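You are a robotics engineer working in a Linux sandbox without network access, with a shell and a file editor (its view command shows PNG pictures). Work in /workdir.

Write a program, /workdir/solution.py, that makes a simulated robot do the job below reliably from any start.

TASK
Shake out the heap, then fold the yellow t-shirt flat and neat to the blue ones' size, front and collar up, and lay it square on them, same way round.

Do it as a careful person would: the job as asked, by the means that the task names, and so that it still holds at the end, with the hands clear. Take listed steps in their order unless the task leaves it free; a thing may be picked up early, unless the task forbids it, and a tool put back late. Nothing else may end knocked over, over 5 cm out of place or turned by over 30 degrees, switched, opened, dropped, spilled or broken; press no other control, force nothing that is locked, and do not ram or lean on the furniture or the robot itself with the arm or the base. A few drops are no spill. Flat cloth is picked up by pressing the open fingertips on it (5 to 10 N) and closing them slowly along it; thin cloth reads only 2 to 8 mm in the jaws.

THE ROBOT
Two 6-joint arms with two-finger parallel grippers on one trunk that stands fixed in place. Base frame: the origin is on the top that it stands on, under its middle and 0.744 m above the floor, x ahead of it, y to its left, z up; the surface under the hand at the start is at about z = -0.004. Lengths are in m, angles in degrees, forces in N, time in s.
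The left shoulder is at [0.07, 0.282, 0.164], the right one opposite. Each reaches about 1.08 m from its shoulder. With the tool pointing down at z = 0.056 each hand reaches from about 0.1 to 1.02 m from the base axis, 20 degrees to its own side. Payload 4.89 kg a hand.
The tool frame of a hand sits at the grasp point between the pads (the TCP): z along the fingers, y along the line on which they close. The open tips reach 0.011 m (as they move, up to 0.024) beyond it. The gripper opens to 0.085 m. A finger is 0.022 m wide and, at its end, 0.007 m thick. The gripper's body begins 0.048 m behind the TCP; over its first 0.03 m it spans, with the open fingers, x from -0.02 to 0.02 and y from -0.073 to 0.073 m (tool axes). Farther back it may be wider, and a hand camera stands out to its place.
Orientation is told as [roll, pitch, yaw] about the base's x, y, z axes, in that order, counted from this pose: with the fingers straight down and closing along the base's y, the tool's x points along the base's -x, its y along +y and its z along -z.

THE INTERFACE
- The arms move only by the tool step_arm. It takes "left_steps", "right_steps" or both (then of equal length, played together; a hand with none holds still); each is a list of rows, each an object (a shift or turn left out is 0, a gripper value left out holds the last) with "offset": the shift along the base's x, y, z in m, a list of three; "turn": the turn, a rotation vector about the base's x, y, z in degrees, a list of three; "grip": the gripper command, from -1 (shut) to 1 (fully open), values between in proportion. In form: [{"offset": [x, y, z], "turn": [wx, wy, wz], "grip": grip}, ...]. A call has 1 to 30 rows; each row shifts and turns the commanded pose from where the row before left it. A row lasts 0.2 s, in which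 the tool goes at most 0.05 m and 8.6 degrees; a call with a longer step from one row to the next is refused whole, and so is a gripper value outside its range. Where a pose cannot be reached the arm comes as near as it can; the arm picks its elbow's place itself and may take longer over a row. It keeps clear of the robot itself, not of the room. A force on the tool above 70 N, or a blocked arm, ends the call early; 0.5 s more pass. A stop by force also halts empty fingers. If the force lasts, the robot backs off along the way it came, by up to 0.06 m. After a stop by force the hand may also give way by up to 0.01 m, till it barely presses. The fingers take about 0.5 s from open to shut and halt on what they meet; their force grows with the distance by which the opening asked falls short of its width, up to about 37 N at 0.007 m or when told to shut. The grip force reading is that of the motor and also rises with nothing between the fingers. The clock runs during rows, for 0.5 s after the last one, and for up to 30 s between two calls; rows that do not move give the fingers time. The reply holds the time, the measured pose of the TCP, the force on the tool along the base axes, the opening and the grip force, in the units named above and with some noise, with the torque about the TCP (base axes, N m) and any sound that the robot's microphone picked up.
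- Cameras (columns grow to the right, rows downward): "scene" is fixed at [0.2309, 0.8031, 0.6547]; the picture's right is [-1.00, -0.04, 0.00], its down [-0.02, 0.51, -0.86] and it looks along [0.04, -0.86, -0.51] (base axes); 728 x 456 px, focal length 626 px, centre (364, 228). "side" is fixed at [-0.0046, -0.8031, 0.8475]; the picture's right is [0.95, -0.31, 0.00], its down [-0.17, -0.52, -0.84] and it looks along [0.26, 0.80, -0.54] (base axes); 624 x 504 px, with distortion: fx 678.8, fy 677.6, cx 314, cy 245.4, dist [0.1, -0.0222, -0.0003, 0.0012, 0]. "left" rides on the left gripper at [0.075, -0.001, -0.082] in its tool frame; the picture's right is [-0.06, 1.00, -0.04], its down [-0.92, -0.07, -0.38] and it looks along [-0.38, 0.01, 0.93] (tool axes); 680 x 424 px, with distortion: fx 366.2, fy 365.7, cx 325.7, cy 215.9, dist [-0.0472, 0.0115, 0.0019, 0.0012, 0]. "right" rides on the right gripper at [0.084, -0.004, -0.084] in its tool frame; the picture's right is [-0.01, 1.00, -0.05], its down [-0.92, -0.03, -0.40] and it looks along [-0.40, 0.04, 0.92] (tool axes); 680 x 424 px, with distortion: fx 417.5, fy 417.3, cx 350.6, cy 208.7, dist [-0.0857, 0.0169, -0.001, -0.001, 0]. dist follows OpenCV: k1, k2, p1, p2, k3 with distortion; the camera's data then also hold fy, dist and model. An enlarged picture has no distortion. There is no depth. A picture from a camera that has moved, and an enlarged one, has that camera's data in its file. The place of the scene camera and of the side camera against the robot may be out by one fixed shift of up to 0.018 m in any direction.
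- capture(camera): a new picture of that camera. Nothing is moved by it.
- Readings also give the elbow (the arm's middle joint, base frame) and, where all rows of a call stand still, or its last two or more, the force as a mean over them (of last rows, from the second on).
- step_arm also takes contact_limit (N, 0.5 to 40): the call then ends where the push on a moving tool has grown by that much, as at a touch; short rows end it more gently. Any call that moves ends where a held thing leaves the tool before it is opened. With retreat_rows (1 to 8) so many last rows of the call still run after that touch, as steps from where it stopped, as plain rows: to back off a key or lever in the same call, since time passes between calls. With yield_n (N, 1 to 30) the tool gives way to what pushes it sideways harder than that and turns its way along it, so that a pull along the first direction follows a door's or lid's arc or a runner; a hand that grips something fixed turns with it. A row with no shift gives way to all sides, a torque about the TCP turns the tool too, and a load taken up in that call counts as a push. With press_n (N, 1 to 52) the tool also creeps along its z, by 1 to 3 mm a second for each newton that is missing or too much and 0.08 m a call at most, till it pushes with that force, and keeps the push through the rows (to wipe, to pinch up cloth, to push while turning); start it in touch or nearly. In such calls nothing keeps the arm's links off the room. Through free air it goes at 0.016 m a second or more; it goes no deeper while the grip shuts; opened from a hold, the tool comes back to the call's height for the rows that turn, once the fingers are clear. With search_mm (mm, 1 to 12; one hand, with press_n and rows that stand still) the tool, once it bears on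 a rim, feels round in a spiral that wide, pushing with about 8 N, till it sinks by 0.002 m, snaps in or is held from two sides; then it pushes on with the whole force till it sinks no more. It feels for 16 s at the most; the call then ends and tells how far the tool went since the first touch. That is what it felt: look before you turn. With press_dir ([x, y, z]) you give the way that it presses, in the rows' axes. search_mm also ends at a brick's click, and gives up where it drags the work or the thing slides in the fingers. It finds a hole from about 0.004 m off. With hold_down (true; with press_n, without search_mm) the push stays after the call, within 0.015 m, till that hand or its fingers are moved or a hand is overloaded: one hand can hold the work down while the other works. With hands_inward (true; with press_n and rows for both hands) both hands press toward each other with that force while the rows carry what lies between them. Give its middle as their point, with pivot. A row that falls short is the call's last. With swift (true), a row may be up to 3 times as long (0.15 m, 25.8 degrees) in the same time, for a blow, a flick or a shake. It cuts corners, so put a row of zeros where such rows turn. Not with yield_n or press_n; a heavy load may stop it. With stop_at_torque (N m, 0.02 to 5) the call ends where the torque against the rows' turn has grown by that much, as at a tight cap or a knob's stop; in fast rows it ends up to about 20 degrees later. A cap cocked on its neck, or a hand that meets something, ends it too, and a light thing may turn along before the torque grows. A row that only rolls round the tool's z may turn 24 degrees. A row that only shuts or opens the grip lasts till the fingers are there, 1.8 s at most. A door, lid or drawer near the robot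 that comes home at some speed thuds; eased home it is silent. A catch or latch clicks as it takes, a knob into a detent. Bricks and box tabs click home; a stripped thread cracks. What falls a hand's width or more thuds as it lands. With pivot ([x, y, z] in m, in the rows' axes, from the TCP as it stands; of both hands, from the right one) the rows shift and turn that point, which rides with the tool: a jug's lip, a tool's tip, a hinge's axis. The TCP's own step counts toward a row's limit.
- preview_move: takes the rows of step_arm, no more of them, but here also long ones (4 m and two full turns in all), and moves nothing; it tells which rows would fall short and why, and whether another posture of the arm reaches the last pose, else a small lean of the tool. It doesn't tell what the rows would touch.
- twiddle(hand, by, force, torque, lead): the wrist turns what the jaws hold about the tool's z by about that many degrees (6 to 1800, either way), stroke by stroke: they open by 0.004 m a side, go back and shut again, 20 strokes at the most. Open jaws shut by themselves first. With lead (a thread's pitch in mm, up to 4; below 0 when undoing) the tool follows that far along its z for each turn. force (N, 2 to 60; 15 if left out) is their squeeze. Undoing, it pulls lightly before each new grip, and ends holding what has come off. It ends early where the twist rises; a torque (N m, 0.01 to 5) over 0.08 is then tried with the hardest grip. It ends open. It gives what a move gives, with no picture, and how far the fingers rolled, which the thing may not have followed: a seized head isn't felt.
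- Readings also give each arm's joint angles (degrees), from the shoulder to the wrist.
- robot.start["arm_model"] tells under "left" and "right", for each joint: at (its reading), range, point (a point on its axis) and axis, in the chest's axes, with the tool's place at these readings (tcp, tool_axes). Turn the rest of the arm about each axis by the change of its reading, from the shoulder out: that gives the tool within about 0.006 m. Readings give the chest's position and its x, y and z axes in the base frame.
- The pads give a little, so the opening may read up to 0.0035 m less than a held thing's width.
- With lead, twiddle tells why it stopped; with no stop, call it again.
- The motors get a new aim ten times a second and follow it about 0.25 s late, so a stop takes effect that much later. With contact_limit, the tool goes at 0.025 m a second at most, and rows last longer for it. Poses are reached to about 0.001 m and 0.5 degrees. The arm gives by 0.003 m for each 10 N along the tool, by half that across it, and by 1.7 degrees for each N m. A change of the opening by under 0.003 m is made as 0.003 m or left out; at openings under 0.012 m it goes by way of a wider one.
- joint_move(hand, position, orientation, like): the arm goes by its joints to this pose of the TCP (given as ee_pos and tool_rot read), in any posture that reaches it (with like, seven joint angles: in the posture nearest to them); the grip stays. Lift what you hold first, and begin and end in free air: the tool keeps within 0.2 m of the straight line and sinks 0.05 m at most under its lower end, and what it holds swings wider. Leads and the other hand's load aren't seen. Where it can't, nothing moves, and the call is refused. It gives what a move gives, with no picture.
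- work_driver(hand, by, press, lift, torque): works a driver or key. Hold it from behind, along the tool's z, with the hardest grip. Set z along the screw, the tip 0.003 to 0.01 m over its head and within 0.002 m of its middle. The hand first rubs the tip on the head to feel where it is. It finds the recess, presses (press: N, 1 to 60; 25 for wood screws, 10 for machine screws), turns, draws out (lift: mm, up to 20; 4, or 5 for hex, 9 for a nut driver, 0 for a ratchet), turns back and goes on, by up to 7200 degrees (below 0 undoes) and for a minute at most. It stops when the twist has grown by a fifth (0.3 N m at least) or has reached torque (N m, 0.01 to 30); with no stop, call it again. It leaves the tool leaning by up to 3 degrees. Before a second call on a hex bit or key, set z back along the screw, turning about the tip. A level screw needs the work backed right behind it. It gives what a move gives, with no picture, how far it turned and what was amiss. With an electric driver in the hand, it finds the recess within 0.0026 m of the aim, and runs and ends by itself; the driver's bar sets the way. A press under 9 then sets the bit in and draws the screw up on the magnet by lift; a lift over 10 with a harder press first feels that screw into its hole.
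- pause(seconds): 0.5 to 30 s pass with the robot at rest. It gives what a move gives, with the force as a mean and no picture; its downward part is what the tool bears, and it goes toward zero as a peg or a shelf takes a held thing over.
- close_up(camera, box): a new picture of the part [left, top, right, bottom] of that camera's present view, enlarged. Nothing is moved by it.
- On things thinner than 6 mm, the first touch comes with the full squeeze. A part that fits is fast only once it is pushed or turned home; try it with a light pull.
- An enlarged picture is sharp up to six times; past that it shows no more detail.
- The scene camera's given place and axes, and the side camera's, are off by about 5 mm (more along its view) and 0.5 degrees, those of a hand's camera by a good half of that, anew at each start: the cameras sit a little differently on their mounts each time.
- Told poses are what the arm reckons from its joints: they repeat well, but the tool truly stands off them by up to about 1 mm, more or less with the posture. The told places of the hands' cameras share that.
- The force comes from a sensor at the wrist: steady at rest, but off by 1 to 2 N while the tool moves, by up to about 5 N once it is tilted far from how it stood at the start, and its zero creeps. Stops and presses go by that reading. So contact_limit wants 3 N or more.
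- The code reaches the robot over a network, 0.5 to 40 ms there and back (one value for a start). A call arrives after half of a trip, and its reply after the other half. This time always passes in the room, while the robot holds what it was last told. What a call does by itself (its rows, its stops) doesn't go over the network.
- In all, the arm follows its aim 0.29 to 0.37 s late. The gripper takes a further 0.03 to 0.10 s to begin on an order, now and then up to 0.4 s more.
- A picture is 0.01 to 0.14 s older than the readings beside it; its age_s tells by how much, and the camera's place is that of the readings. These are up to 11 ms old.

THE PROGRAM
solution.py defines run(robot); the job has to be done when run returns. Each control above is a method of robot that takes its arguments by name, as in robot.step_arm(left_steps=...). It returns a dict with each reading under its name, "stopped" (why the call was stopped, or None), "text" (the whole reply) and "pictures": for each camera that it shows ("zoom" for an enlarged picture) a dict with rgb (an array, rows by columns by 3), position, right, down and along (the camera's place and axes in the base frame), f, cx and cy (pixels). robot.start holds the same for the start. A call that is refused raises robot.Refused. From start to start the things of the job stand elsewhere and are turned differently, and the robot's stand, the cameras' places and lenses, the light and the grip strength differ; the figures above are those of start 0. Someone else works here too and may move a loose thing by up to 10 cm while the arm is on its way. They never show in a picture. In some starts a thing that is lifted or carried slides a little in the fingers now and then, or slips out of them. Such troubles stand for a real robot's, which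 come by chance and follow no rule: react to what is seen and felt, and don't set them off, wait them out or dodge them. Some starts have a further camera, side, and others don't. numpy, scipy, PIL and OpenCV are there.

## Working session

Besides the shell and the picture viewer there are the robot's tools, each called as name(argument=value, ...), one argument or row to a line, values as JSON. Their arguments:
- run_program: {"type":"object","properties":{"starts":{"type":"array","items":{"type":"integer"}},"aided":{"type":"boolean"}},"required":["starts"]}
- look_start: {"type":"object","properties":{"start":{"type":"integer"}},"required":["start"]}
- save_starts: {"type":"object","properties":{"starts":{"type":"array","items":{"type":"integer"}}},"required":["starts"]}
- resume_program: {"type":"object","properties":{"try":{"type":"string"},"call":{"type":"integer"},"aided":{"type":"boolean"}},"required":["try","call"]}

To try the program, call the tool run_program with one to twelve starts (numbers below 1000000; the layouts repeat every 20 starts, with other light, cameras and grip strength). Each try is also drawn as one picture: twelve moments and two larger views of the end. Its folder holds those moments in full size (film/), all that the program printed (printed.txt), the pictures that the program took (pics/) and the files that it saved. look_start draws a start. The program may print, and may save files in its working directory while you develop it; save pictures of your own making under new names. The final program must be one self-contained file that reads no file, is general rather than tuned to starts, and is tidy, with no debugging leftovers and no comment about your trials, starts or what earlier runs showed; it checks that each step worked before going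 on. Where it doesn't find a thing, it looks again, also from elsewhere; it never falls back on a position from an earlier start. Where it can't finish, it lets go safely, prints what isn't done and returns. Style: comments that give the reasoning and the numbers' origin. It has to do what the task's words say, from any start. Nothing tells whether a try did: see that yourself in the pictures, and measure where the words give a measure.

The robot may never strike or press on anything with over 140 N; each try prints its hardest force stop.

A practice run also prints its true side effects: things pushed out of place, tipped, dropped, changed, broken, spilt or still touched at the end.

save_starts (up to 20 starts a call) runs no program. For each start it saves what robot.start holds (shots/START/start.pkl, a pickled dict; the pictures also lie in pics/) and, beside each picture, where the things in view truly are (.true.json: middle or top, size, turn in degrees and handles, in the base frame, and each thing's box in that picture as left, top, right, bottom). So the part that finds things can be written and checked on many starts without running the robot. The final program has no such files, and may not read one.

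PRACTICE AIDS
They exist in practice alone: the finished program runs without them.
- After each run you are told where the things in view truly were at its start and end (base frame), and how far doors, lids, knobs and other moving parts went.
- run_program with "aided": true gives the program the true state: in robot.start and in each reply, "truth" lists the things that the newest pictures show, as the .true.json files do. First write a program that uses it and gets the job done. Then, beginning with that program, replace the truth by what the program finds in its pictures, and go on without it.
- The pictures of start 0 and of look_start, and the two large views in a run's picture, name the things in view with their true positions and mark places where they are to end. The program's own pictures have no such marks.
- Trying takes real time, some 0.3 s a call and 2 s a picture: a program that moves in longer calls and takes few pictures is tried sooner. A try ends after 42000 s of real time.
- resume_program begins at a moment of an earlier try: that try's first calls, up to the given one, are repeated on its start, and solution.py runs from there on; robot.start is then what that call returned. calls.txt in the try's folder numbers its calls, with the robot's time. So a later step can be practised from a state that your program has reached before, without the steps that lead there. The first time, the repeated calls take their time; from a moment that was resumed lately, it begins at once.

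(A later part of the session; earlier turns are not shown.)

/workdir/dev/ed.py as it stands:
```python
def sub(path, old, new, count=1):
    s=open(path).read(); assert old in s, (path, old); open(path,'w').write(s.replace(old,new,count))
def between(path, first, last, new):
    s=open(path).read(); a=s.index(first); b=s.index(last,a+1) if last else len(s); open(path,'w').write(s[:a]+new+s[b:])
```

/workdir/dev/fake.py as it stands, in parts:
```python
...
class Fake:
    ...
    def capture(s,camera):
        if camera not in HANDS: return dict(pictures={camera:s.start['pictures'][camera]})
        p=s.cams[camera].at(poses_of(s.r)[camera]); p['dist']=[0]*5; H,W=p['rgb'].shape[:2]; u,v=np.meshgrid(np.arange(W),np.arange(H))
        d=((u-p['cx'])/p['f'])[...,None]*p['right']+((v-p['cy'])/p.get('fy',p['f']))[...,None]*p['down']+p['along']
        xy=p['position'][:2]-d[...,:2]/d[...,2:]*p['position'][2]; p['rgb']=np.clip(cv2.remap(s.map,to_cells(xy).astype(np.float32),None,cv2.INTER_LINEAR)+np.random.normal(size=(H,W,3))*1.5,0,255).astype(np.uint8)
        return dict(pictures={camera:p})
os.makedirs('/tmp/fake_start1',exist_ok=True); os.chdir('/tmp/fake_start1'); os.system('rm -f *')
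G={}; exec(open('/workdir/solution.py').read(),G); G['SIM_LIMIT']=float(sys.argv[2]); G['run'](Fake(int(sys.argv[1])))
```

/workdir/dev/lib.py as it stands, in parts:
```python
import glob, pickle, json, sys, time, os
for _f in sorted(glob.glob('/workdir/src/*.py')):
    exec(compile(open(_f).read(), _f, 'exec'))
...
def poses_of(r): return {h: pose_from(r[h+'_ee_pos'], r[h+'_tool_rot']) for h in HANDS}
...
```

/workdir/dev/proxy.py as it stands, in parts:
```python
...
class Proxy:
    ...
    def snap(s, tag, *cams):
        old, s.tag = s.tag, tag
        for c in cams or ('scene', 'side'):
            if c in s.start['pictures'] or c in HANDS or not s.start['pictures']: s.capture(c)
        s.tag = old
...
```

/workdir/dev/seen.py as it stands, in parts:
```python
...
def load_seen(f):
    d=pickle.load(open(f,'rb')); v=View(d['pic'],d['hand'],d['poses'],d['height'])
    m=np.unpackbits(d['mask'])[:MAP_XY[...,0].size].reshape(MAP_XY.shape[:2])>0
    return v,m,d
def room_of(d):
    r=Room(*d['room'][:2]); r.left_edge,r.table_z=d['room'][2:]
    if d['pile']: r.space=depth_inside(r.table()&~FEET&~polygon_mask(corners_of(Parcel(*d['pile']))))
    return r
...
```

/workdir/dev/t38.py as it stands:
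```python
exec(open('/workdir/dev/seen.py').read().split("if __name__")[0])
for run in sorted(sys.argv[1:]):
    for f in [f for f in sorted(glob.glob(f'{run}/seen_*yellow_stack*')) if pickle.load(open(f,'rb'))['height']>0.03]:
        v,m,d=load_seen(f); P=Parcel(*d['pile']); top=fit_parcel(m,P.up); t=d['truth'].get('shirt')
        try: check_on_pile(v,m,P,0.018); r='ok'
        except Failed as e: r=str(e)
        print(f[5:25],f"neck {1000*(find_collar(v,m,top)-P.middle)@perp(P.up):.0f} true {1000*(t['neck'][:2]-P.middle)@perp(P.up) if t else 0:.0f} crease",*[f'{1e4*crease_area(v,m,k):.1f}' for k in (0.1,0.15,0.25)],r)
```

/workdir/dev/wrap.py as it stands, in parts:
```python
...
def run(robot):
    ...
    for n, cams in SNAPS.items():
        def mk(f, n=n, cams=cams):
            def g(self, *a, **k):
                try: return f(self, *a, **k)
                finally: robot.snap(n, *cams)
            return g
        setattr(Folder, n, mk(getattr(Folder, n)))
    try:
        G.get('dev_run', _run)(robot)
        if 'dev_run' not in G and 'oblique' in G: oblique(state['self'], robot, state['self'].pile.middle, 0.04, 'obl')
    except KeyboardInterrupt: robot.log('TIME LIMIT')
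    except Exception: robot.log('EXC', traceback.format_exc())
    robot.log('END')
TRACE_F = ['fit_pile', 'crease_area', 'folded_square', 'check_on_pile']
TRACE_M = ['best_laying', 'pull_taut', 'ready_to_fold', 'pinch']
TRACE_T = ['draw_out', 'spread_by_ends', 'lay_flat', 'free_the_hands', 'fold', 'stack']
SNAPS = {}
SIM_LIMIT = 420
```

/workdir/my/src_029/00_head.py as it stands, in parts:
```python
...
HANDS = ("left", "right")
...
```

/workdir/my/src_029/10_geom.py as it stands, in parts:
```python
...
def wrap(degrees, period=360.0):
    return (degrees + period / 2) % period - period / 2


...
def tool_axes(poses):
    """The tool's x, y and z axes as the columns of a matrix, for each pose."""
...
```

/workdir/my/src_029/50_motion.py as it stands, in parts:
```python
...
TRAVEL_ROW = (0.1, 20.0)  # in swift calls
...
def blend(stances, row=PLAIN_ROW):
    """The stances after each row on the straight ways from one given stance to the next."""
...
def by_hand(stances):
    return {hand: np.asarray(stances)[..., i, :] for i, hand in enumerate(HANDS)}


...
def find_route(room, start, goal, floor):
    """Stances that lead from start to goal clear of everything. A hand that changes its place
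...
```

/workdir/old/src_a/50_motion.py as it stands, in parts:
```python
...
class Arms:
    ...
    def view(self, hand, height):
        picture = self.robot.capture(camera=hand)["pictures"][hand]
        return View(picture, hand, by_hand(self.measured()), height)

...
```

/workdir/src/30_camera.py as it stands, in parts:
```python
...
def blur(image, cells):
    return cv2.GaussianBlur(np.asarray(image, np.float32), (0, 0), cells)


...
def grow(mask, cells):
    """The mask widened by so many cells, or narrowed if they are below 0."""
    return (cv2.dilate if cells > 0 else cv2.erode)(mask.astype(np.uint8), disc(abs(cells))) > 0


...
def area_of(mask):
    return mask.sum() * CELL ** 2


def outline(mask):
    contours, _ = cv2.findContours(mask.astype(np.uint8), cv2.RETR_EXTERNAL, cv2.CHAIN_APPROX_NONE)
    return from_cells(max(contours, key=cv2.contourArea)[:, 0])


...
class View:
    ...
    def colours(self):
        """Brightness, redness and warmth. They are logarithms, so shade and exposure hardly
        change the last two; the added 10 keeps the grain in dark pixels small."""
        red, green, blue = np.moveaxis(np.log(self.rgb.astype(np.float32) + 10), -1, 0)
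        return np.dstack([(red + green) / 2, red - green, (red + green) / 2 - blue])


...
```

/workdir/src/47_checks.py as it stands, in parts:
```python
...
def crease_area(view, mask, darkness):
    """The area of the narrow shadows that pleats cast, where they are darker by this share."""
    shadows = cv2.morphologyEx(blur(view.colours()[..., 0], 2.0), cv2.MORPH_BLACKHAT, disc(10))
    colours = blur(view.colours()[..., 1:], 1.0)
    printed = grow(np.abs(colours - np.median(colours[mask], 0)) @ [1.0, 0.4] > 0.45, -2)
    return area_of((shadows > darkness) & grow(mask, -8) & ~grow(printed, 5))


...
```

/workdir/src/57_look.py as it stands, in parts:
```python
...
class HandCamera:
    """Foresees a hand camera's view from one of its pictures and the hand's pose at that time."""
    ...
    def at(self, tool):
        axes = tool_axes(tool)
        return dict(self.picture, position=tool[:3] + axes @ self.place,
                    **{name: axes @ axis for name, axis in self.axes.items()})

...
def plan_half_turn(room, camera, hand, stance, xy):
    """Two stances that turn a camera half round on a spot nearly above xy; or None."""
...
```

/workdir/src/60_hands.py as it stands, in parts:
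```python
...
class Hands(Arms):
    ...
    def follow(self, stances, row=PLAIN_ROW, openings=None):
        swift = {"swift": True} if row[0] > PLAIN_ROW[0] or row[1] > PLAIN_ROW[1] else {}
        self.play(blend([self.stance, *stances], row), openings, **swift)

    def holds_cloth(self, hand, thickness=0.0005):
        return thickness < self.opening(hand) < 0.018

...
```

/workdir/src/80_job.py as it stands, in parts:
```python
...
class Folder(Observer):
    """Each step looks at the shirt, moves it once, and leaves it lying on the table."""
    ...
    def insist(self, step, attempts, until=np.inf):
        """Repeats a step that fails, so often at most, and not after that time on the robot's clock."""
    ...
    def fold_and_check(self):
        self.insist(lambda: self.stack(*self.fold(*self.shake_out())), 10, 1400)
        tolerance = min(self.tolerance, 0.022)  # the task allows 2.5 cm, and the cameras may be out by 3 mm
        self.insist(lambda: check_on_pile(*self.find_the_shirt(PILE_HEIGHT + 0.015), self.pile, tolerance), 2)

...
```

```bash
cd /workdir && python3 - <<'EOF'
exec(open('/workdir/dev/ed.py').read())
S='/workdir/src/'
sub(S+'80_job.py','PILE_HEIGHT + 0.015), self.pile, tolerance','PILE_HEIGHT + 0.02), self.pile, tolerance')
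sub(S+'47_checks.py','''    colours = blur(view.colours()[..., 1:], 1.0)
    printed = grow(np.abs(colours - np.median(colours[mask], 0)) @ [1.0, 0.4] > 0.45, -2)
    return area_of((shadows > darkness) & grow(mask, -8) & ~grow(printed, 5))
''','''    hues = blur(view.colours()[..., 1:], 1.0)
    printed = grow(np.abs(hues - np.median(hues[mask], 0)) @ [1.0, 0.4] > 0.4, -2)
    return area_of((shadows > darkness) & grow(mask & ~printed, -8))
''')
sub('/workdir/dev/wrap.py',"TRACE_F = ['fit_pile',","TRACE_F = ['shift_between', 'find_collar', 'fit_pile',")
sub('/workdir/dev/wrap.py',"TRACE_T = [","TRACE_T = ['calibrate', ")
sub('/workdir/dev/wrap.py',"""    try:
        G.get('dev_run', _run)(robot)
""","""    follow = Folder.follow
    def follow2(self, *a, **k):
        follow(self, *a, **k)
        if robot.tag == 'stack' and robot.truth and (self.holds_cloth('left') or len(a) > 2): robot.snap('stage', 'right')
    Folder.follow = follow2
    if ONCE: Folder.work = lambda self: (self.insist(self.survey, 3, 300), self.fold_and_check())
    try:
        G.get('dev_run', _run)(robot)
""")
sub('/workdir/dev/wrap.py',"SIM_LIMIT = 420","SIM_LIMIT = 380\nONCE = True")
EOF
python3 dev/t38.py runs/023_start* | cut -c1-70; sh dev/build.sh dev/res.py; ls -d runs/006*; python3 dev/fake.py 0 70; grep -v 'r swift\|r l:' /tmp/fake_start1/log.txt | cut -c1-160
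cat > dev/t39.py <<'EOF'
exec(open('/workdir/dev/seen.py').read().split("if __name__")[0])
for run in sorted(glob.glob('runs/023*')+glob.glob('runs/015*')+glob.glob('runs/014*')):
    F=sorted(glob.glob(f'{run}/seen_*yellow*'))
    if not F: continue
    v,m,d=load_seen(F[0]); room=room_of(d); S=pickle.load(open(f'{run}/start.pkl','rb')); st=d['stance']; o=''; t=time.process_time()
    for h in HANDS:
        cam=HandCamera(S['pictures'][h],poses_of(S)[h]); xy=outline(m).mean(0); r=plan_half_turn(room,cam,h,st,xy)
        if r is None: o+=' NONE'; continue
        n=[len(blend(find_route(room,a,b,0.12),TRAVEL_ROW)) for a,b in ((st,r[0]),(r[0],r[1]))]; st=r[1]
        o+=f" {h} off {cam.at(by_hand(r[0])[h])['position'][:2]-xy} yaw {by_hand(r[0])[h][3]} rows {n}"
    print(run,o,round(time.process_time()-t,1))
EOF
python3 dev/t39.py
```

```text
023_start80/seen_171 neck -1 true -1 crease 39.5 19.8 2.6 ok
023_start81/seen_151 neck -39 true -42 crease 18.1 8.4 0.9 the folded 
023_start82/seen_097 neck -21 true -13 crease 11.3 4.0 0.0 the folded 
023_start82/seen_181 neck -5 true -5 crease 18.0 2.6 0.0 ok
023_start83/seen_099 neck -5 true 2 crease 36.3 18.5 0.0 the folded sh
023_start83/seen_172 neck -19 true -1 crease 27.5 9.3 0.9 the folded s
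023_start87/seen_088 neck 11 true 13 crease 27.2 11.6 0.3 the folded s
023_start89/seen_160 neck -9 true 2 crease 48.9 30.6 6.6 ok
023_start92/seen_093 neck 32 true 32 crease 21.5 5.0 0.0 the shirt's e
023_start94/seen_099 neck -19 true -12 crease 18.4 5.2 3.0 the collar 
023_start96/seen_086 neck 5 true 3 crease 15.6 1.3 0.1 ok
023_start99/seen_108 neck 5 true 5 crease 5.2 0.4 0.0 ok
runs/006_start1
runs/006_start10
runs/006_start11
runs/006_start12
runs/006_start14
runs/006_start16
runs/006_start2
runs/006_start3
runs/006_start4
runs/006_start7
runs/006_start8
runs/006_start9
runs/014_start60  left off [0. 0.] yaw -90.0 rows [6, 11] right off [0. 0.] yaw -90.0 rows [6, 11] 0.0
runs/014_start61  left off [0.05 0.  ] yaw -120.0 rows [4, 12] right off [ 0.05 -0.05] yaw -90.0 rows [9, 11] 0.3
runs/014_start64  left off [0. 0.] yaw -120.0 rows [6, 11] right off [0. 0.] yaw -90.0 rows [7, 11] 0.0
runs/014_start65  left off [0. 0.] yaw -90.0 rows [8, 11] right off [0. 0.] yaw -60.0 rows [9, 11] 0.0
runs/014_start66  left off [0. 0.] yaw -90.0 rows [8, 11] right off [0. 0.] yaw -90.0 rows [7, 11] 0.0
runs/014_start68  left off [0. 0.] yaw -150.0 rows [12, 11] right off [0. 0.] yaw -60.0 rows [7, 11] 0.1
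runs/014_start73  left off [0. 0.] yaw -90.0 rows [6, 11] right off [0. 0.] yaw -30.0 rows [5, 11] 0.0
runs/014_start74  left off [0. 0.] yaw -90.0 rows [8, 11] right off [0. 0.] yaw -90.0 rows [9, 11] 0.0
runs/014_start75  left off [0. 0.] yaw -90.0 rows [5, 11] right off [0. 0.] yaw -90.0 rows [7, 11] 0.0
runs/014_start77  left off [0. 0.] yaw -90.0 rows [6, 11] right off [0. 0.] yaw -90.0 rows [7, 11] 0.0
runs/014_start78  left off [0. 0.] yaw -90.0 rows [5, 11] right off [0. 0.] yaw -60.0 rows [7, 11] 0.0
runs/014_start79  left off [0. 0.] yaw -90.0 rows [5, 11] right off [0. 0.] yaw -90.0 rows [9, 11] 0.0
runs/023_start80  left off [0. 0.] yaw -90.0 rows [6, 11] right off [0. 0.] yaw -90.0 rows [9, 11] 0.0
runs/023_start81  left off [ 0.   -0.05] yaw -90.0 rows [2, 11] right off [ 0.   -0.05] yaw -90.0 rows [9, 11] 0.0
runs/023_start82  left off [0. 0.] yaw -90.0 rows [7, 11] right off [0. 0.] yaw -90.0 rows [7, 11] 0.0
runs/023_start83  left off [0. 0.] yaw -120.0 rows [11, 11] right off [0. 0.] yaw -90.0 rows [8, 11] 0.0
runs/023_start84  left off [0. 0.] yaw -90.0 rows [4, 11] right off [0. 0.] yaw -90.0 rows [7, 11] 0.0
runs/023_start87  left off [0. 0.] yaw -90.0 rows [7, 11] right off [0. 0.] yaw -90.0 rows [7, 11] 0.0
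runs/023_start88  left off [0.   0.05] yaw -90.0 rows [11, 11] right off [0. 0.] yaw -60.0 rows [9, 11] 0.0
runs/023_start89  left off [0. 0.] yaw -90.0 rows [4, 11] right off [0. 0.] yaw -90.0 rows [6, 11] 0.0
runs/023_start92  left off [0. 0.] yaw -90.0 rows [6, 11] right off [0. 0.] yaw -90.0 rows [7, 11] 0.0
runs/023_start94  left off [0. 0.] yaw -90.0 rows [9, 11] right off [0. 0.] yaw -60.0 rows [7, 11] 0.0
runs/023_start96  left off [0. 0.] yaw -90.0 rows [6, 11] right off [0. 0.] yaw -60.0 rows [7, 11] 0.0
runs/023_start99  left off [0. 0.] yaw -90.0 rows [6, 11] right off [0. 0.] yaw -90.0 rows [9, 11] 0.0Traceback (most recent call last):
  File "/workdir/dev/fake.py", line 27, in <module>
    G={}; exec(open('/workdir/solution.py').read(),G); G['SIM_LIMIT']=float(sys.argv[2]); G['run'](Fake(int(sys.argv[1])))
                                                                                                   ~~~~^^^^^^^^^^^^^^^^^^
  File "/workdir/dev/fake.py", line 9, in __init__
    num=sum(v.rgb*(blur(grow(v.seen,-12),6)[...,None]*v.seen[...,None]*3**i+1e-6) for i,v in enumerate(vs)); den=sum(blur(grow(v.seen,-12),6)[...,None]*v.seen[...,None]*3**i+1e-6 for i,v in enumerate(vs)); s.map=(num/den).astype(np.uint8)
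                                                                                                                                                                                                                     ~~~^~~~
ZeroDivisionError: division by zero
grep: /tmp/fake_start1/log.txt: No such file or directory
```

```bash
cd /workdir && python3 - <<'EOF'
exec(open('/workdir/dev/ed.py').read())
sub('/workdir/dev/fake.py',"        return dict(pictures={camera:p})","        p['position']=p['position']-tool_axes(poses_of(s.r)[camera])@[0.004,-0.006,0]\n        return dict(pictures={camera:p})")
EOF
python3 dev/fake.py 2 70; grep -v 'r swift\|r l:' /tmp/fake_start1/log.txt | cut -c1-160
```

```text
[    0    1.7 #2]   cap left 
[    2    3.4 #4]   cap right 
[    2    4.3 #6]   cap right 
[    2    5.4 #8]   cap right 
[    2    6.3 #10]   cap right 
[    2    6.3 #10] == fit_pile [[0.461, -0.371], [0.843, -0.537], 0.213, 0.183] cpu 0.1
[    4    7.6 #12]   cap right 
[    4    8.5 #14]   cap right 
[    4   13.6 #17]   8r contact_limit=4.0 l:[0.3999,0.0706,0.0192] F[0.0,0.0,0.0] o40.0 r:[0.1967,-0.0445,0.4003] F[0.0,0.0,0.0] o85.0 
[    4   14.3 #18] >> calibrate left [0.256, -0.068]
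[    5   16.0 #20]   cap left calibrate
[    5   18.7 #22]   cap left calibrate
[    5   18.7 #22] == shift_between [-0.012, 0.008] cpu 0.0
[    5   18.7 #22] == calibrate None cpu 0.2
[    5   18.7 #22] >> calibrate right [0.256, -0.068]
[    5   20.8 #24]   cap right calibrate
[    5   23.5 #26]   cap right calibrate
[    5   23.5 #26] == shift_between [-0.012, 0.008] cpu 0.0
[    5   23.5 #26] == calibrate None cpu 0.2
[    5   23.5 #26] >> free_the_hands
[    5   23.5 #26] == free_the_hands [0.0, 0.0] cpu 0.0
[    5   24.6 #28]   cap right free_the_hands
[    5   24.6 #28] >> draw_out [0.0, 0.0] 0.04
[    6   24.6 #28] == best_laying [[0.94, ['left'], '<(11, 2, 6)>'], [[[[0.342, -0.02], [0.977, 0.213], 0.04, 0.0]], [0.553, 0.223], [0.707, 0.707]]] cpu 0.0
[    6   30.7 #33] == pinch True cpu 0.0
[    6   39.3 #37] == draw_out [0.707, 0.707] cpu 0.7
[    6   41.2 #39]   cap right draw_out
[    6   41.2 #39] >> draw_out [0.707, 0.707] 0.028
[    7   41.2 #39] == best_laying [[1.424, ['right'], '<(11, 2, 6)>'], [[[[0.143, -0.095], [-0.75, -0.661], 0.028, 0.0]], [0.553, 0.223], [0.707, 0.707]]] cpu 0
[    7   48.1 #44] == pinch True cpu 0.0
[    7   56.7 #48] == draw_out [0.707, 0.707] cpu 0.1
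[    7   58.6 #50]   cap right draw_out
[    7   58.6 #50] >> spread_by_ends [0.707, 0.707]
[    7   58.6 #50] == spread_by_ends None cpu 0.0
[    7   58.6 #50] >> draw_out [0.707, 0.707] 0.028
[    7   58.6 #50] == best_laying [[1.424, ['right'], '<(11, 2, 6)>'], [[[[0.141, -0.091], [-0.793, -0.609], 0.028, 0.0]], [0.553, 0.223], [0.707, 0.707]]] cpu 
[    7   64.3 #55] == pinch True cpu 0.0
[    7   72.9 #59] == draw_out [0.707, 0.707] cpu 0.1
[    7   74.8 #61]   cap right draw_out
[    7   74.8 #61] TIME LIMIT
[    7   74.8 #61] END
```

run_program(
  starts=[101,103,104,105,106,108,110,111,112,113,115,116],
  aided=true,
)

```text
start 101: the program ran to its end; ended at 331 s after 171 calls; force stops 0; side effects: none; picture: runs/030_start101/film.png
truly, at the start (base frame, m): yellow t-shirt middle [0.038, 0.154, 0.025], its own corners (two of the hem, then the upper outer ends) [[0.013, 0.132, 0.003], [0.039, 0.135, -0.004], [0.125, 0.096, -0.005], [-0.024, 0.237, -0.004]], the middle of its top edge [0.073, 0.186, -0.004], 22% lying open; folded blue t-shirt middle [0.368, -0.078, 0.024]; folded blue t-shirt middle [0.366, -0.07, 0.004]
truly, at the end (base frame, m): yellow t-shirt middle [0.363, -0.071, 0.048], its own corners (two of the hem, then the upper outer ends) [[0.476, -0.095, 0.039], [0.425, -0.172, 0.042], [0.401, -0.03, 0.044], [0.35, -0.14, 0.06]], the middle of its top edge [0.454, -0.143, 0.038], 27% lying open; folded blue t-shirt middle [0.367, -0.078, 0.024]; folded blue t-shirt middle [0.366, -0.07, 0.004]
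Trying again: the arms have no free way to their next place
Trying again: a pose was out of reach

start 103: the program ran to its end; ended at 405 s after 196 calls; force stops 0; side effects: none; picture: runs/030_start103/film.png
truly, at the start (base frame, m): yellow t-shirt middle [0.151, -0.04, 0.024], its own corners (two of the hem, then the upper outer ends) [[0.118, -0.049, 0.002], [0.143, -0.058, -0.005], [0.201, -0.131, -0.005], [0.133, 0.062, -0.004]], the middle of its top edge [0.196, -0.027, -0.004], 21% lying open; folded blue t-shirt middle [0.411, -0.348, 0.024]; folded blue t-shirt middle [0.404, -0.343, 0.004]
truly, at the end (base frame, m): yellow t-shirt middle [0.361, -0.033, 0.0], its own corners (two of the hem, then the upper outer ends) [[0.628, 0.049, 0.011], [0.366, 0.164, -0.004], [0.132, -0.074, -0.002], [0.331, 0.086, 0.004]], the middle of its top edge [0.238, -0.148, 0.012], 59% lying open
Trying again: a pose was out of reach
Trying again: a pose was out of reach
Trying again: a pose was out of reach
Trying again: the folded shirt measures 0.395 by 0.239 m, not 0.406 by 0.175 m
Trying again: the folded shirt measures 0.396 by 0.239 m, not 0.406 by 0.175 m

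start 104: the program ran to its end; ended at 236 s after 115 calls; force stops 0; side effects: none; picture: runs/030_start104/film.png
truly, at the start (base frame, m): yellow t-shirt middle [0.178, -0.03, 0.023], its own corners (two of the hem, then the upper outer ends) [[0.146, -0.041, 0.001], [0.172, -0.048, -0.006], [0.236, -0.117, -0.007], [0.152, 0.07, -0.006]], the middle of its top edge [0.222, -0.013, -0.006], 22% lying open
truly, at the end (base frame, m): yellow t-shirt middle [0.265, -0.29, 0.044], its own corners (two of the hem, then the upper outer ends) [[0.327, -0.203, 0.035], [0.384, -0.302, 0.038], [0.269, -0.236, 0.039], [0.297, -0.34, 0.048]], the middle of its top edge [0.372, -0.264, 0.04], 27% lying open; folded blue t-shirt middle [0.28, -0.28, 0.021]; folded blue t-shirt middle [0.276, -0.278, 0.002]
Trying again: the folded shirt measures 0.218 by 0.198 m, not 0.208 by 0.175 m
Not done: the shirt doesn't lie neatly folded on the pile: the folded shirt measures 0.222 by 0.200 m, not 0.208 by 0.175 m

start 105: the program ran to its end; ended at 236 s after 120 calls; force stops 0; side effects: none; picture: runs/030_start105/film.png
truly, at the start (base frame, m): yellow t-shirt middle [0.276, 0.149, 0.027], its own corners (two of the hem, then the upper outer ends) [[0.243, 0.142, 0.005], [0.267, 0.132, -0.002], [0.322, 0.056, -0.002], [0.262, 0.252, -0.002]], the middle of its top edge [0.321, 0.161, -0.002], 22% lying open; folded blue t-shirt middle [0.476, -0.171, 0.027]; folded blue t-shirt middle [0.469, -0.167, 0.007]
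truly, at the end (base frame, m): yellow t-shirt middle [0.471, -0.175, 0.052], its own corners (two of the hem, then the upper outer ends) [[0.55, -0.152, 0.05], [0.559, -0.205, 0.042], [0.53, -0.137, 0.06], [0.49, -0.197, 0.049]], the middle of its top edge [0.584, -0.177, 0.038], 24% lying open; folded blue t-shirt middle [0.476, -0.171, 0.026]; folded blue t-shirt middle [0.469, -0.167, 0.006]
Trying again: the collar isn't in the middle
Not done: the shirt doesn't lie neatly folded on the pile: the collar isn't in the middle

start 106: the program ran to its end; ended at 207 s after 104 calls; force stops 0; side effects: none; picture: runs/030_start106/film.png
truly, at the start (base frame, m): yellow t-shirt middle [0.162, 0.035, 0.03], its own corners (two of the hem, then the upper outer ends) [[0.128, 0.031, 0.008], [0.152, 0.018, 0.001], [0.198, -0.063, 0.001], [0.16, 0.138, 0.001]], the middle of its top edge [0.209, 0.041, 0.001], 21% lying open; folded blue t-shirt middle [0.392, -0.256, 0.03]; folded blue t-shirt middle [0.384, -0.255, 0.009]
truly, at the end (base frame, m): yellow t-shirt middle [0.375, -0.256, 0.052], its own corners (two of the hem, then the upper outer ends) [[0.431, -0.154, 0.058], [0.488, -0.239, 0.051], [0.359, -0.202, 0.049], [0.412, -0.272, 0.06]], the middle of its top edge [0.467, -0.187, 0.05], 27% lying open; folded blue t-shirt middle [0.392, -0.256, 0.029]; folded blue t-shirt middle [0.383, -0.255, 0.009]
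Trying again: the folded shirt measures 0.272 by 0.192 m, not 0.219 by 0.190 m

start 108: the program ran to its end; ended at 227 s after 109 calls; force stops 0; side effects: none; picture: runs/030_start108/film.png
truly, at the start (base frame, m): yellow t-shirt middle [0.153, -0.19, 0.023], its own corners (two of the hem, then the upper outer ends) [[0.136, -0.219, 0.0], [0.16, -0.208, -0.007], [0.254, -0.219, -0.007], [0.069, -0.131, -0.006]], the middle of its top edge [0.176, -0.149, -0.006], 22% lying open; folded blue t-shirt middle [0.439, -0.317, 0.022]; folded blue t-shirt middle [0.431, -0.319, 0.002]
truly, at the end (base frame, m): yellow t-shirt middle [0.437, -0.333, 0.045], its own corners (two of the hem, then the upper outer ends) [[0.445, -0.227, 0.033], [0.503, -0.274, 0.041], [0.407, -0.283, 0.048], [0.516, -0.334, 0.047]], the middle of its top edge [0.485, -0.23, 0.034], 26% lying open; folded blue t-shirt middle [0.442, -0.324, 0.021]; folded blue t-shirt middle [0.433, -0.323, 0.001]

start 110: the program ran to its end; ended at 239 s after 112 calls; force stops 0; side effects: none; picture: runs/030_start110/film.png
truly, at the start (base frame, m): yellow t-shirt middle [0.19, -0.127, 0.03], its own corners (two of the hem, then the upper outer ends) [[0.163, -0.149, 0.008], [0.19, -0.147, 0.001], [0.273, -0.189, 0.001], [0.131, -0.042, 0.001]], the middle of its top edge [0.225, -0.097, 0.001], 22% lying open; folded blue t-shirt middle [0.365, -0.433, 0.03]; folded blue t-shirt middle [0.361, -0.425, 0.01]
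truly, at the end (base frame, m): yellow t-shirt middle [0.356, -0.429, 0.054], its own corners (two of the hem, then the upper outer ends) [[0.442, -0.428, 0.049], [0.416, -0.488, 0.047], [0.398, -0.387, 0.052], [0.366, -0.492, 0.057]], the middle of its top edge [0.452, -0.49, 0.041], 26% lying open; folded blue t-shirt middle [0.364, -0.433, 0.029]; folded blue t-shirt middle [0.361, -0.425, 0.009]
Trying again: the collar isn't in the middle
Not done: the shirt doesn't lie neatly folded on the pile: the folded shirt measures 0.230 by 0.184 m, not 0.210 by 0.175 m

start 111: the program ran to its end; ended at 233 s after 112 calls; force stops 0; side effects: none; picture: runs/030_start111/film.png
truly, at the start (base frame, m): yellow t-shirt middle [0.17, 0.018, 0.025], its own corners (two of the hem, then the upper outer ends) [[0.143, -0.002, 0.003], [0.169, -0.001, -0.004], [0.251, -0.048, -0.004], [0.116, 0.106, -0.004]], the middle of its top edge [0.207, 0.047, -0.004], 21% lying open; folded blue t-shirt middle [0.544, -0.222, 0.025]; folded blue t-shirt middle [0.539, -0.215, 0.005]
truly, at the end (base frame, m): yellow t-shirt middle [0.541, -0.221, 0.047], its own corners (two of the hem, then the upper outer ends) [[0.628, -0.213, 0.04], [0.611, -0.31, 0.039], [0.587, -0.196, 0.051], [0.557, -0.265, 0.057]], the middle of its top edge [0.65, -0.243, 0.036], 27% lying open; folded blue t-shirt middle [0.544, -0.222, 0.024]; folded blue t-shirt middle [0.539, -0.215, 0.004]
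Trying again: the folded shirt measures 0.707 by 0.216 m, not 0.411 by 0.172 m

start 112: the program ran to its end; ended at 246 s after 120 calls; force stops 0; side effects: none; picture: runs/030_start112/film.png
truly, at the start (base frame, m): yellow t-shirt middle [0.223, -0.007, 0.026], its own corners (two of the hem, then the upper outer ends) [[0.191, -0.019, 0.004], [0.217, -0.026, -0.003], [0.283, -0.092, -0.003], [0.194, 0.092, -0.002]], the middle of its top edge [0.266, 0.011, -0.002], 21% lying open; folded blue t-shirt middle [0.441, -0.254, 0.026]; folded blue t-shirt middle [0.437, -0.246, 0.006]
truly, at the end (base frame, m): yellow t-shirt middle [0.429, -0.249, 0.049], its own corners (two of the hem, then the upper outer ends) [[0.553, -0.242, 0.048], [0.5, -0.339, 0.042], [0.46, -0.204, 0.048], [0.426, -0.299, 0.049]], the middle of its top edge [0.534, -0.297, 0.043], 27% lying open; folded blue t-shirt middle [0.441, -0.254, 0.025]; folded blue t-shirt middle [0.437, -0.246, 0.005]

start 113: the program ran to its end; ended at 388 s after 190 calls; force stops 0; side effects: none; picture: runs/030_start113/film.png
truly, at the start (base frame, m): yellow t-shirt middle [0.271, 0.159, 0.025], its own corners (two of the hem, then the upper outer ends) [[0.239, 0.148, 0.003], [0.265, 0.141, -0.004], [0.33, 0.073, -0.004], [0.243, 0.259, -0.004]], the middle of its top edge [0.314, 0.177, -0.004], 22% lying open; folded blue t-shirt middle [0.326, -0.265, 0.025]; folded blue t-shirt middle [0.322, -0.258, 0.005]
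truly, at the end (base frame, m): yellow t-shirt middle [0.447, 0.083, 0.007], its own corners (two of the hem, then the upper outer ends) [[0.255, 0.057, 0.006], [0.233, 0.033, 0.007], [0.411, 0.212, 0.001], [0.496, 0.232, 0.008]], the middle of its top edge [0.605, 0.159, 0.002], 45% lying open
Trying again: the folded shirt measures 0.435 by 0.192 m, not 0.416 by 0.175 m
Trying again: the folded shirt measures 0.436 by 0.192 m, not 0.416 by 0.175 m

start 115: the program ran to its end; ended at 211 s after 108 calls; force stops 0; side effects: none; picture: runs/030_start115/film.png
truly, at the start (base frame, m): yellow t-shirt middle [0.26, 0.025, 0.029], its own corners (two of the hem, then the upper outer ends) [[0.229, 0.013, 0.007], [0.254, 0.007, 0.0], [0.32, -0.061, 0.0], [0.232, 0.125, 0.0]], the middle of its top edge [0.304, 0.042, 0.0], 21% lying open; folded blue t-shirt middle [0.438, -0.263, 0.029]; folded blue t-shirt middle [0.43, -0.265, 0.008]
truly, at the end (base frame, m): yellow t-shirt middle [0.43, -0.27, 0.051], its own corners (two of the hem, then the upper outer ends) [[0.428, -0.164, 0.049], [0.518, -0.21, 0.046], [0.399, -0.226, 0.055], [0.469, -0.254, 0.049]], the middle of its top edge [0.476, -0.177, 0.041], 27% lying open; folded blue t-shirt middle [0.438, -0.263, 0.028]; folded blue t-shirt middle [0.43, -0.265, 0.008]

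start 116: the program ran to its end; ended at 383 s after 183 calls; force stops 0; side effects: none; picture: runs/030_start116/film.png
truly, at the start (base frame, m): yellow t-shirt middle [0.156, 0.129, 0.025], its own corners (two of the hem, then the upper outer ends) [[0.123, 0.134, 0.003], [0.142, 0.116, -0.004], [0.164, 0.025, -0.004], [0.182, 0.229, -0.003]], the middle of its top edge [0.202, 0.122, -0.003], 22% lying open; folded blue t-shirt middle [0.203, -0.209, 0.025]; folded blue t-shirt middle [0.21, -0.204, 0.005]
truly, at the end (base frame, m): yellow t-shirt middle [0.198, -0.194, 0.046], its own corners (two of the hem, then the upper outer ends) [[0.249, -0.318, 0.04], [0.108, -0.293, 0.04], [0.234, -0.237, 0.049], [0.153, -0.212, 0.047]], the middle of its top edge [0.187, -0.295, 0.042], 27% lying open; folded blue t-shirt middle [0.203, -0.209, 0.024]; folded blue t-shirt middle [0.21, -0.204, 0.005]
Trying again: the folded shirt measures 0.427 by 0.146 m, not 0.424 by 0.173 m
Trying again: the folded shirt measures 0.425 by 0.147 m, not 0.424 by 0.173 m
Trying again: the folded shirt measures 0.211 by 0.199 m, not 0.210 by 0.175 m
Not done: the shirt doesn't lie neatly folded on the pile: the folded shirt measures 0.206 by 0.196 m, not 0.210 by 0.175 m
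```

```bash
cd /workdir && cp -r src my/src_030 && python3 dev/ends.py runs/030_start* | sed 's/030_start//; s/_y / /'; grep -h 'shift_between' runs/030_start*/log.txt | awk '{printf "%s %s ", $(NF-3), $(NF-2)} NR%2==0{print ""}'
```

```text
101/seen_167_ mid [0.006 0.005] turn 1.5 dsize [0.007 0.009] corner 0.012 fill 0.95 print [-0.154 -0.006] thick 0.034 neck [ 0.112 -0.007] hem [0.103 0.105] cen [-0.007  0.004]
104/seen_109_ mid [-0.004 -0.002] turn -0.5 dsize [0.01  0.023] corner 0.014 fill 0.89 print [-0.141 -0.007] thick 0.04 neck [ 0.096 -0.015] hem [0.073 0.095] cen [-0.017 -0.005]
104/seen_111_ mid [-0.004 -0.001] turn -1.0 dsize [0.014 0.025] corner 0.015 fill 0.87 print [-0.144 -0.008] thick 0.04 neck [ 0.096 -0.015] hem [0.073 0.095] cen [-0.017 -0.005]
105/seen_114_ mid [ 0.009 -0.003] turn -2.5 dsize [ 0.01  -0.014] corner 0.018 fill 0.95 print [-0.148 -0.017] thick 0.038 neck [ 0.11 -0.02] hem [0.079 0.082] cen [-0.005 -0.003]
105/seen_116_ mid [ 0.009 -0.004] turn -2.0 dsize [ 0.007 -0.013] corner 0.015 fill 0.93 print [-0.141 -0.021] thick 0.038 neck [ 0.11 -0.02] hem [0.079 0.082] cen [-0.005 -0.003]
106/seen_100_ mid [0.002 0.008] turn 0.0 dsize [0.006 0.018] corner 0.017 fill 0.95 print [-0.148 -0.015] thick 0.034 neck [0.105 0.005] hem [0.097 0.089] cen [-0.013  0.011]
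108/seen_105_ mid [ 0.004 -0.001] turn 2.0 dsize [ 0.012 -0.001] corner 0.013 fill 0.94 print [-0.145 -0.012] thick 0.036 neck [0.106 0.015] hem [0.087 0.08 ] cen [-0.01  -0.001]
110/seen_106_ mid [ 0.006 -0.002] turn -2.0 dsize [0.013 0.006] corner 0.016 fill 0.95 print [-0.139 -0.014] thick 0.036 neck [ 0.107 -0.02 ] hem [0.073 0.073] cen [-0.009  0.   ]
110/seen_108_ mid [-0.    -0.001] turn -3.0 dsize [0.02  0.009] corner 0.015 fill 0.93 print [-0.134 -0.014] thick 0.036 neck [ 0.107 -0.02 ] hem [0.073 0.073] cen [-0.009  0.   ]
111/seen_108_ mid [ 0.007 -0.002] turn -0.5 dsize [0.011 0.012] corner 0.014 fill 0.96 print [-0.143  0.002] thick 0.035 neck [0.111 0.004] hem [0.081 0.091] cen [-0.003  0.   ]
112/seen_116_ mid [0.003 0.003] turn -1.5 dsize [0.01  0.014] corner 0.013 fill 0.93 print [-0.157 -0.006] thick 0.036 neck [ 0.106 -0.007] hem [0.102 0.091] cen [-0.013 -0.   ]
115/seen_104_ mid [0.004 0.001] turn 5.0 dsize [0.008 0.011] corner 0.016 fill 0.94 print [-0.138 -0.019] thick 0.034 neck [0.097 0.009] hem [0.083 0.09 ] cen [-0.01   0.003]
116/seen_177_ mid [-0.003 -0.008] turn -1.0 dsize [0.    0.024] corner 0.022 fill 0.9 print [-0.144 -0.012] thick 0.035 neck [ 0.092 -0.006] hem [0.107 0.1  ] cen [-0.014 -0.007]
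116/seen_179_ mid [-0.002 -0.007] turn -0.5 dsize [-0.005  0.021] corner 0.018 fill 0.92 print [-0.137 -0.016] thick 0.035 neck [ 0.092 -0.006] hem [0.107 0.1  ] cen [-0.014 -0.007]
[0.01, -0.006] [0.002, 0.002] 
[0.008, -0.002] [-0.006, -0.006] 
[0.008, 0.002] [0.0, 0.002] 
[0.002, 0.012] [0.01, 0.006] 
[0.002, -0.006] [0.002, -0.01] 
[0.008, 0.0] [0.004, -0.006] 
[0.008, 0.0] [-0.002, -0.012] 
[0.01, 0.004] [0.004, 0.006] 
[-0.006, 0.012] [-0.002, -0.01] 
[0.0, 0.014] [0.0, -0.006] 
[-0.002, 0.004] [-0.004, -0.002] 
[0.0, -0.004] [0.002, 0.002] 
```

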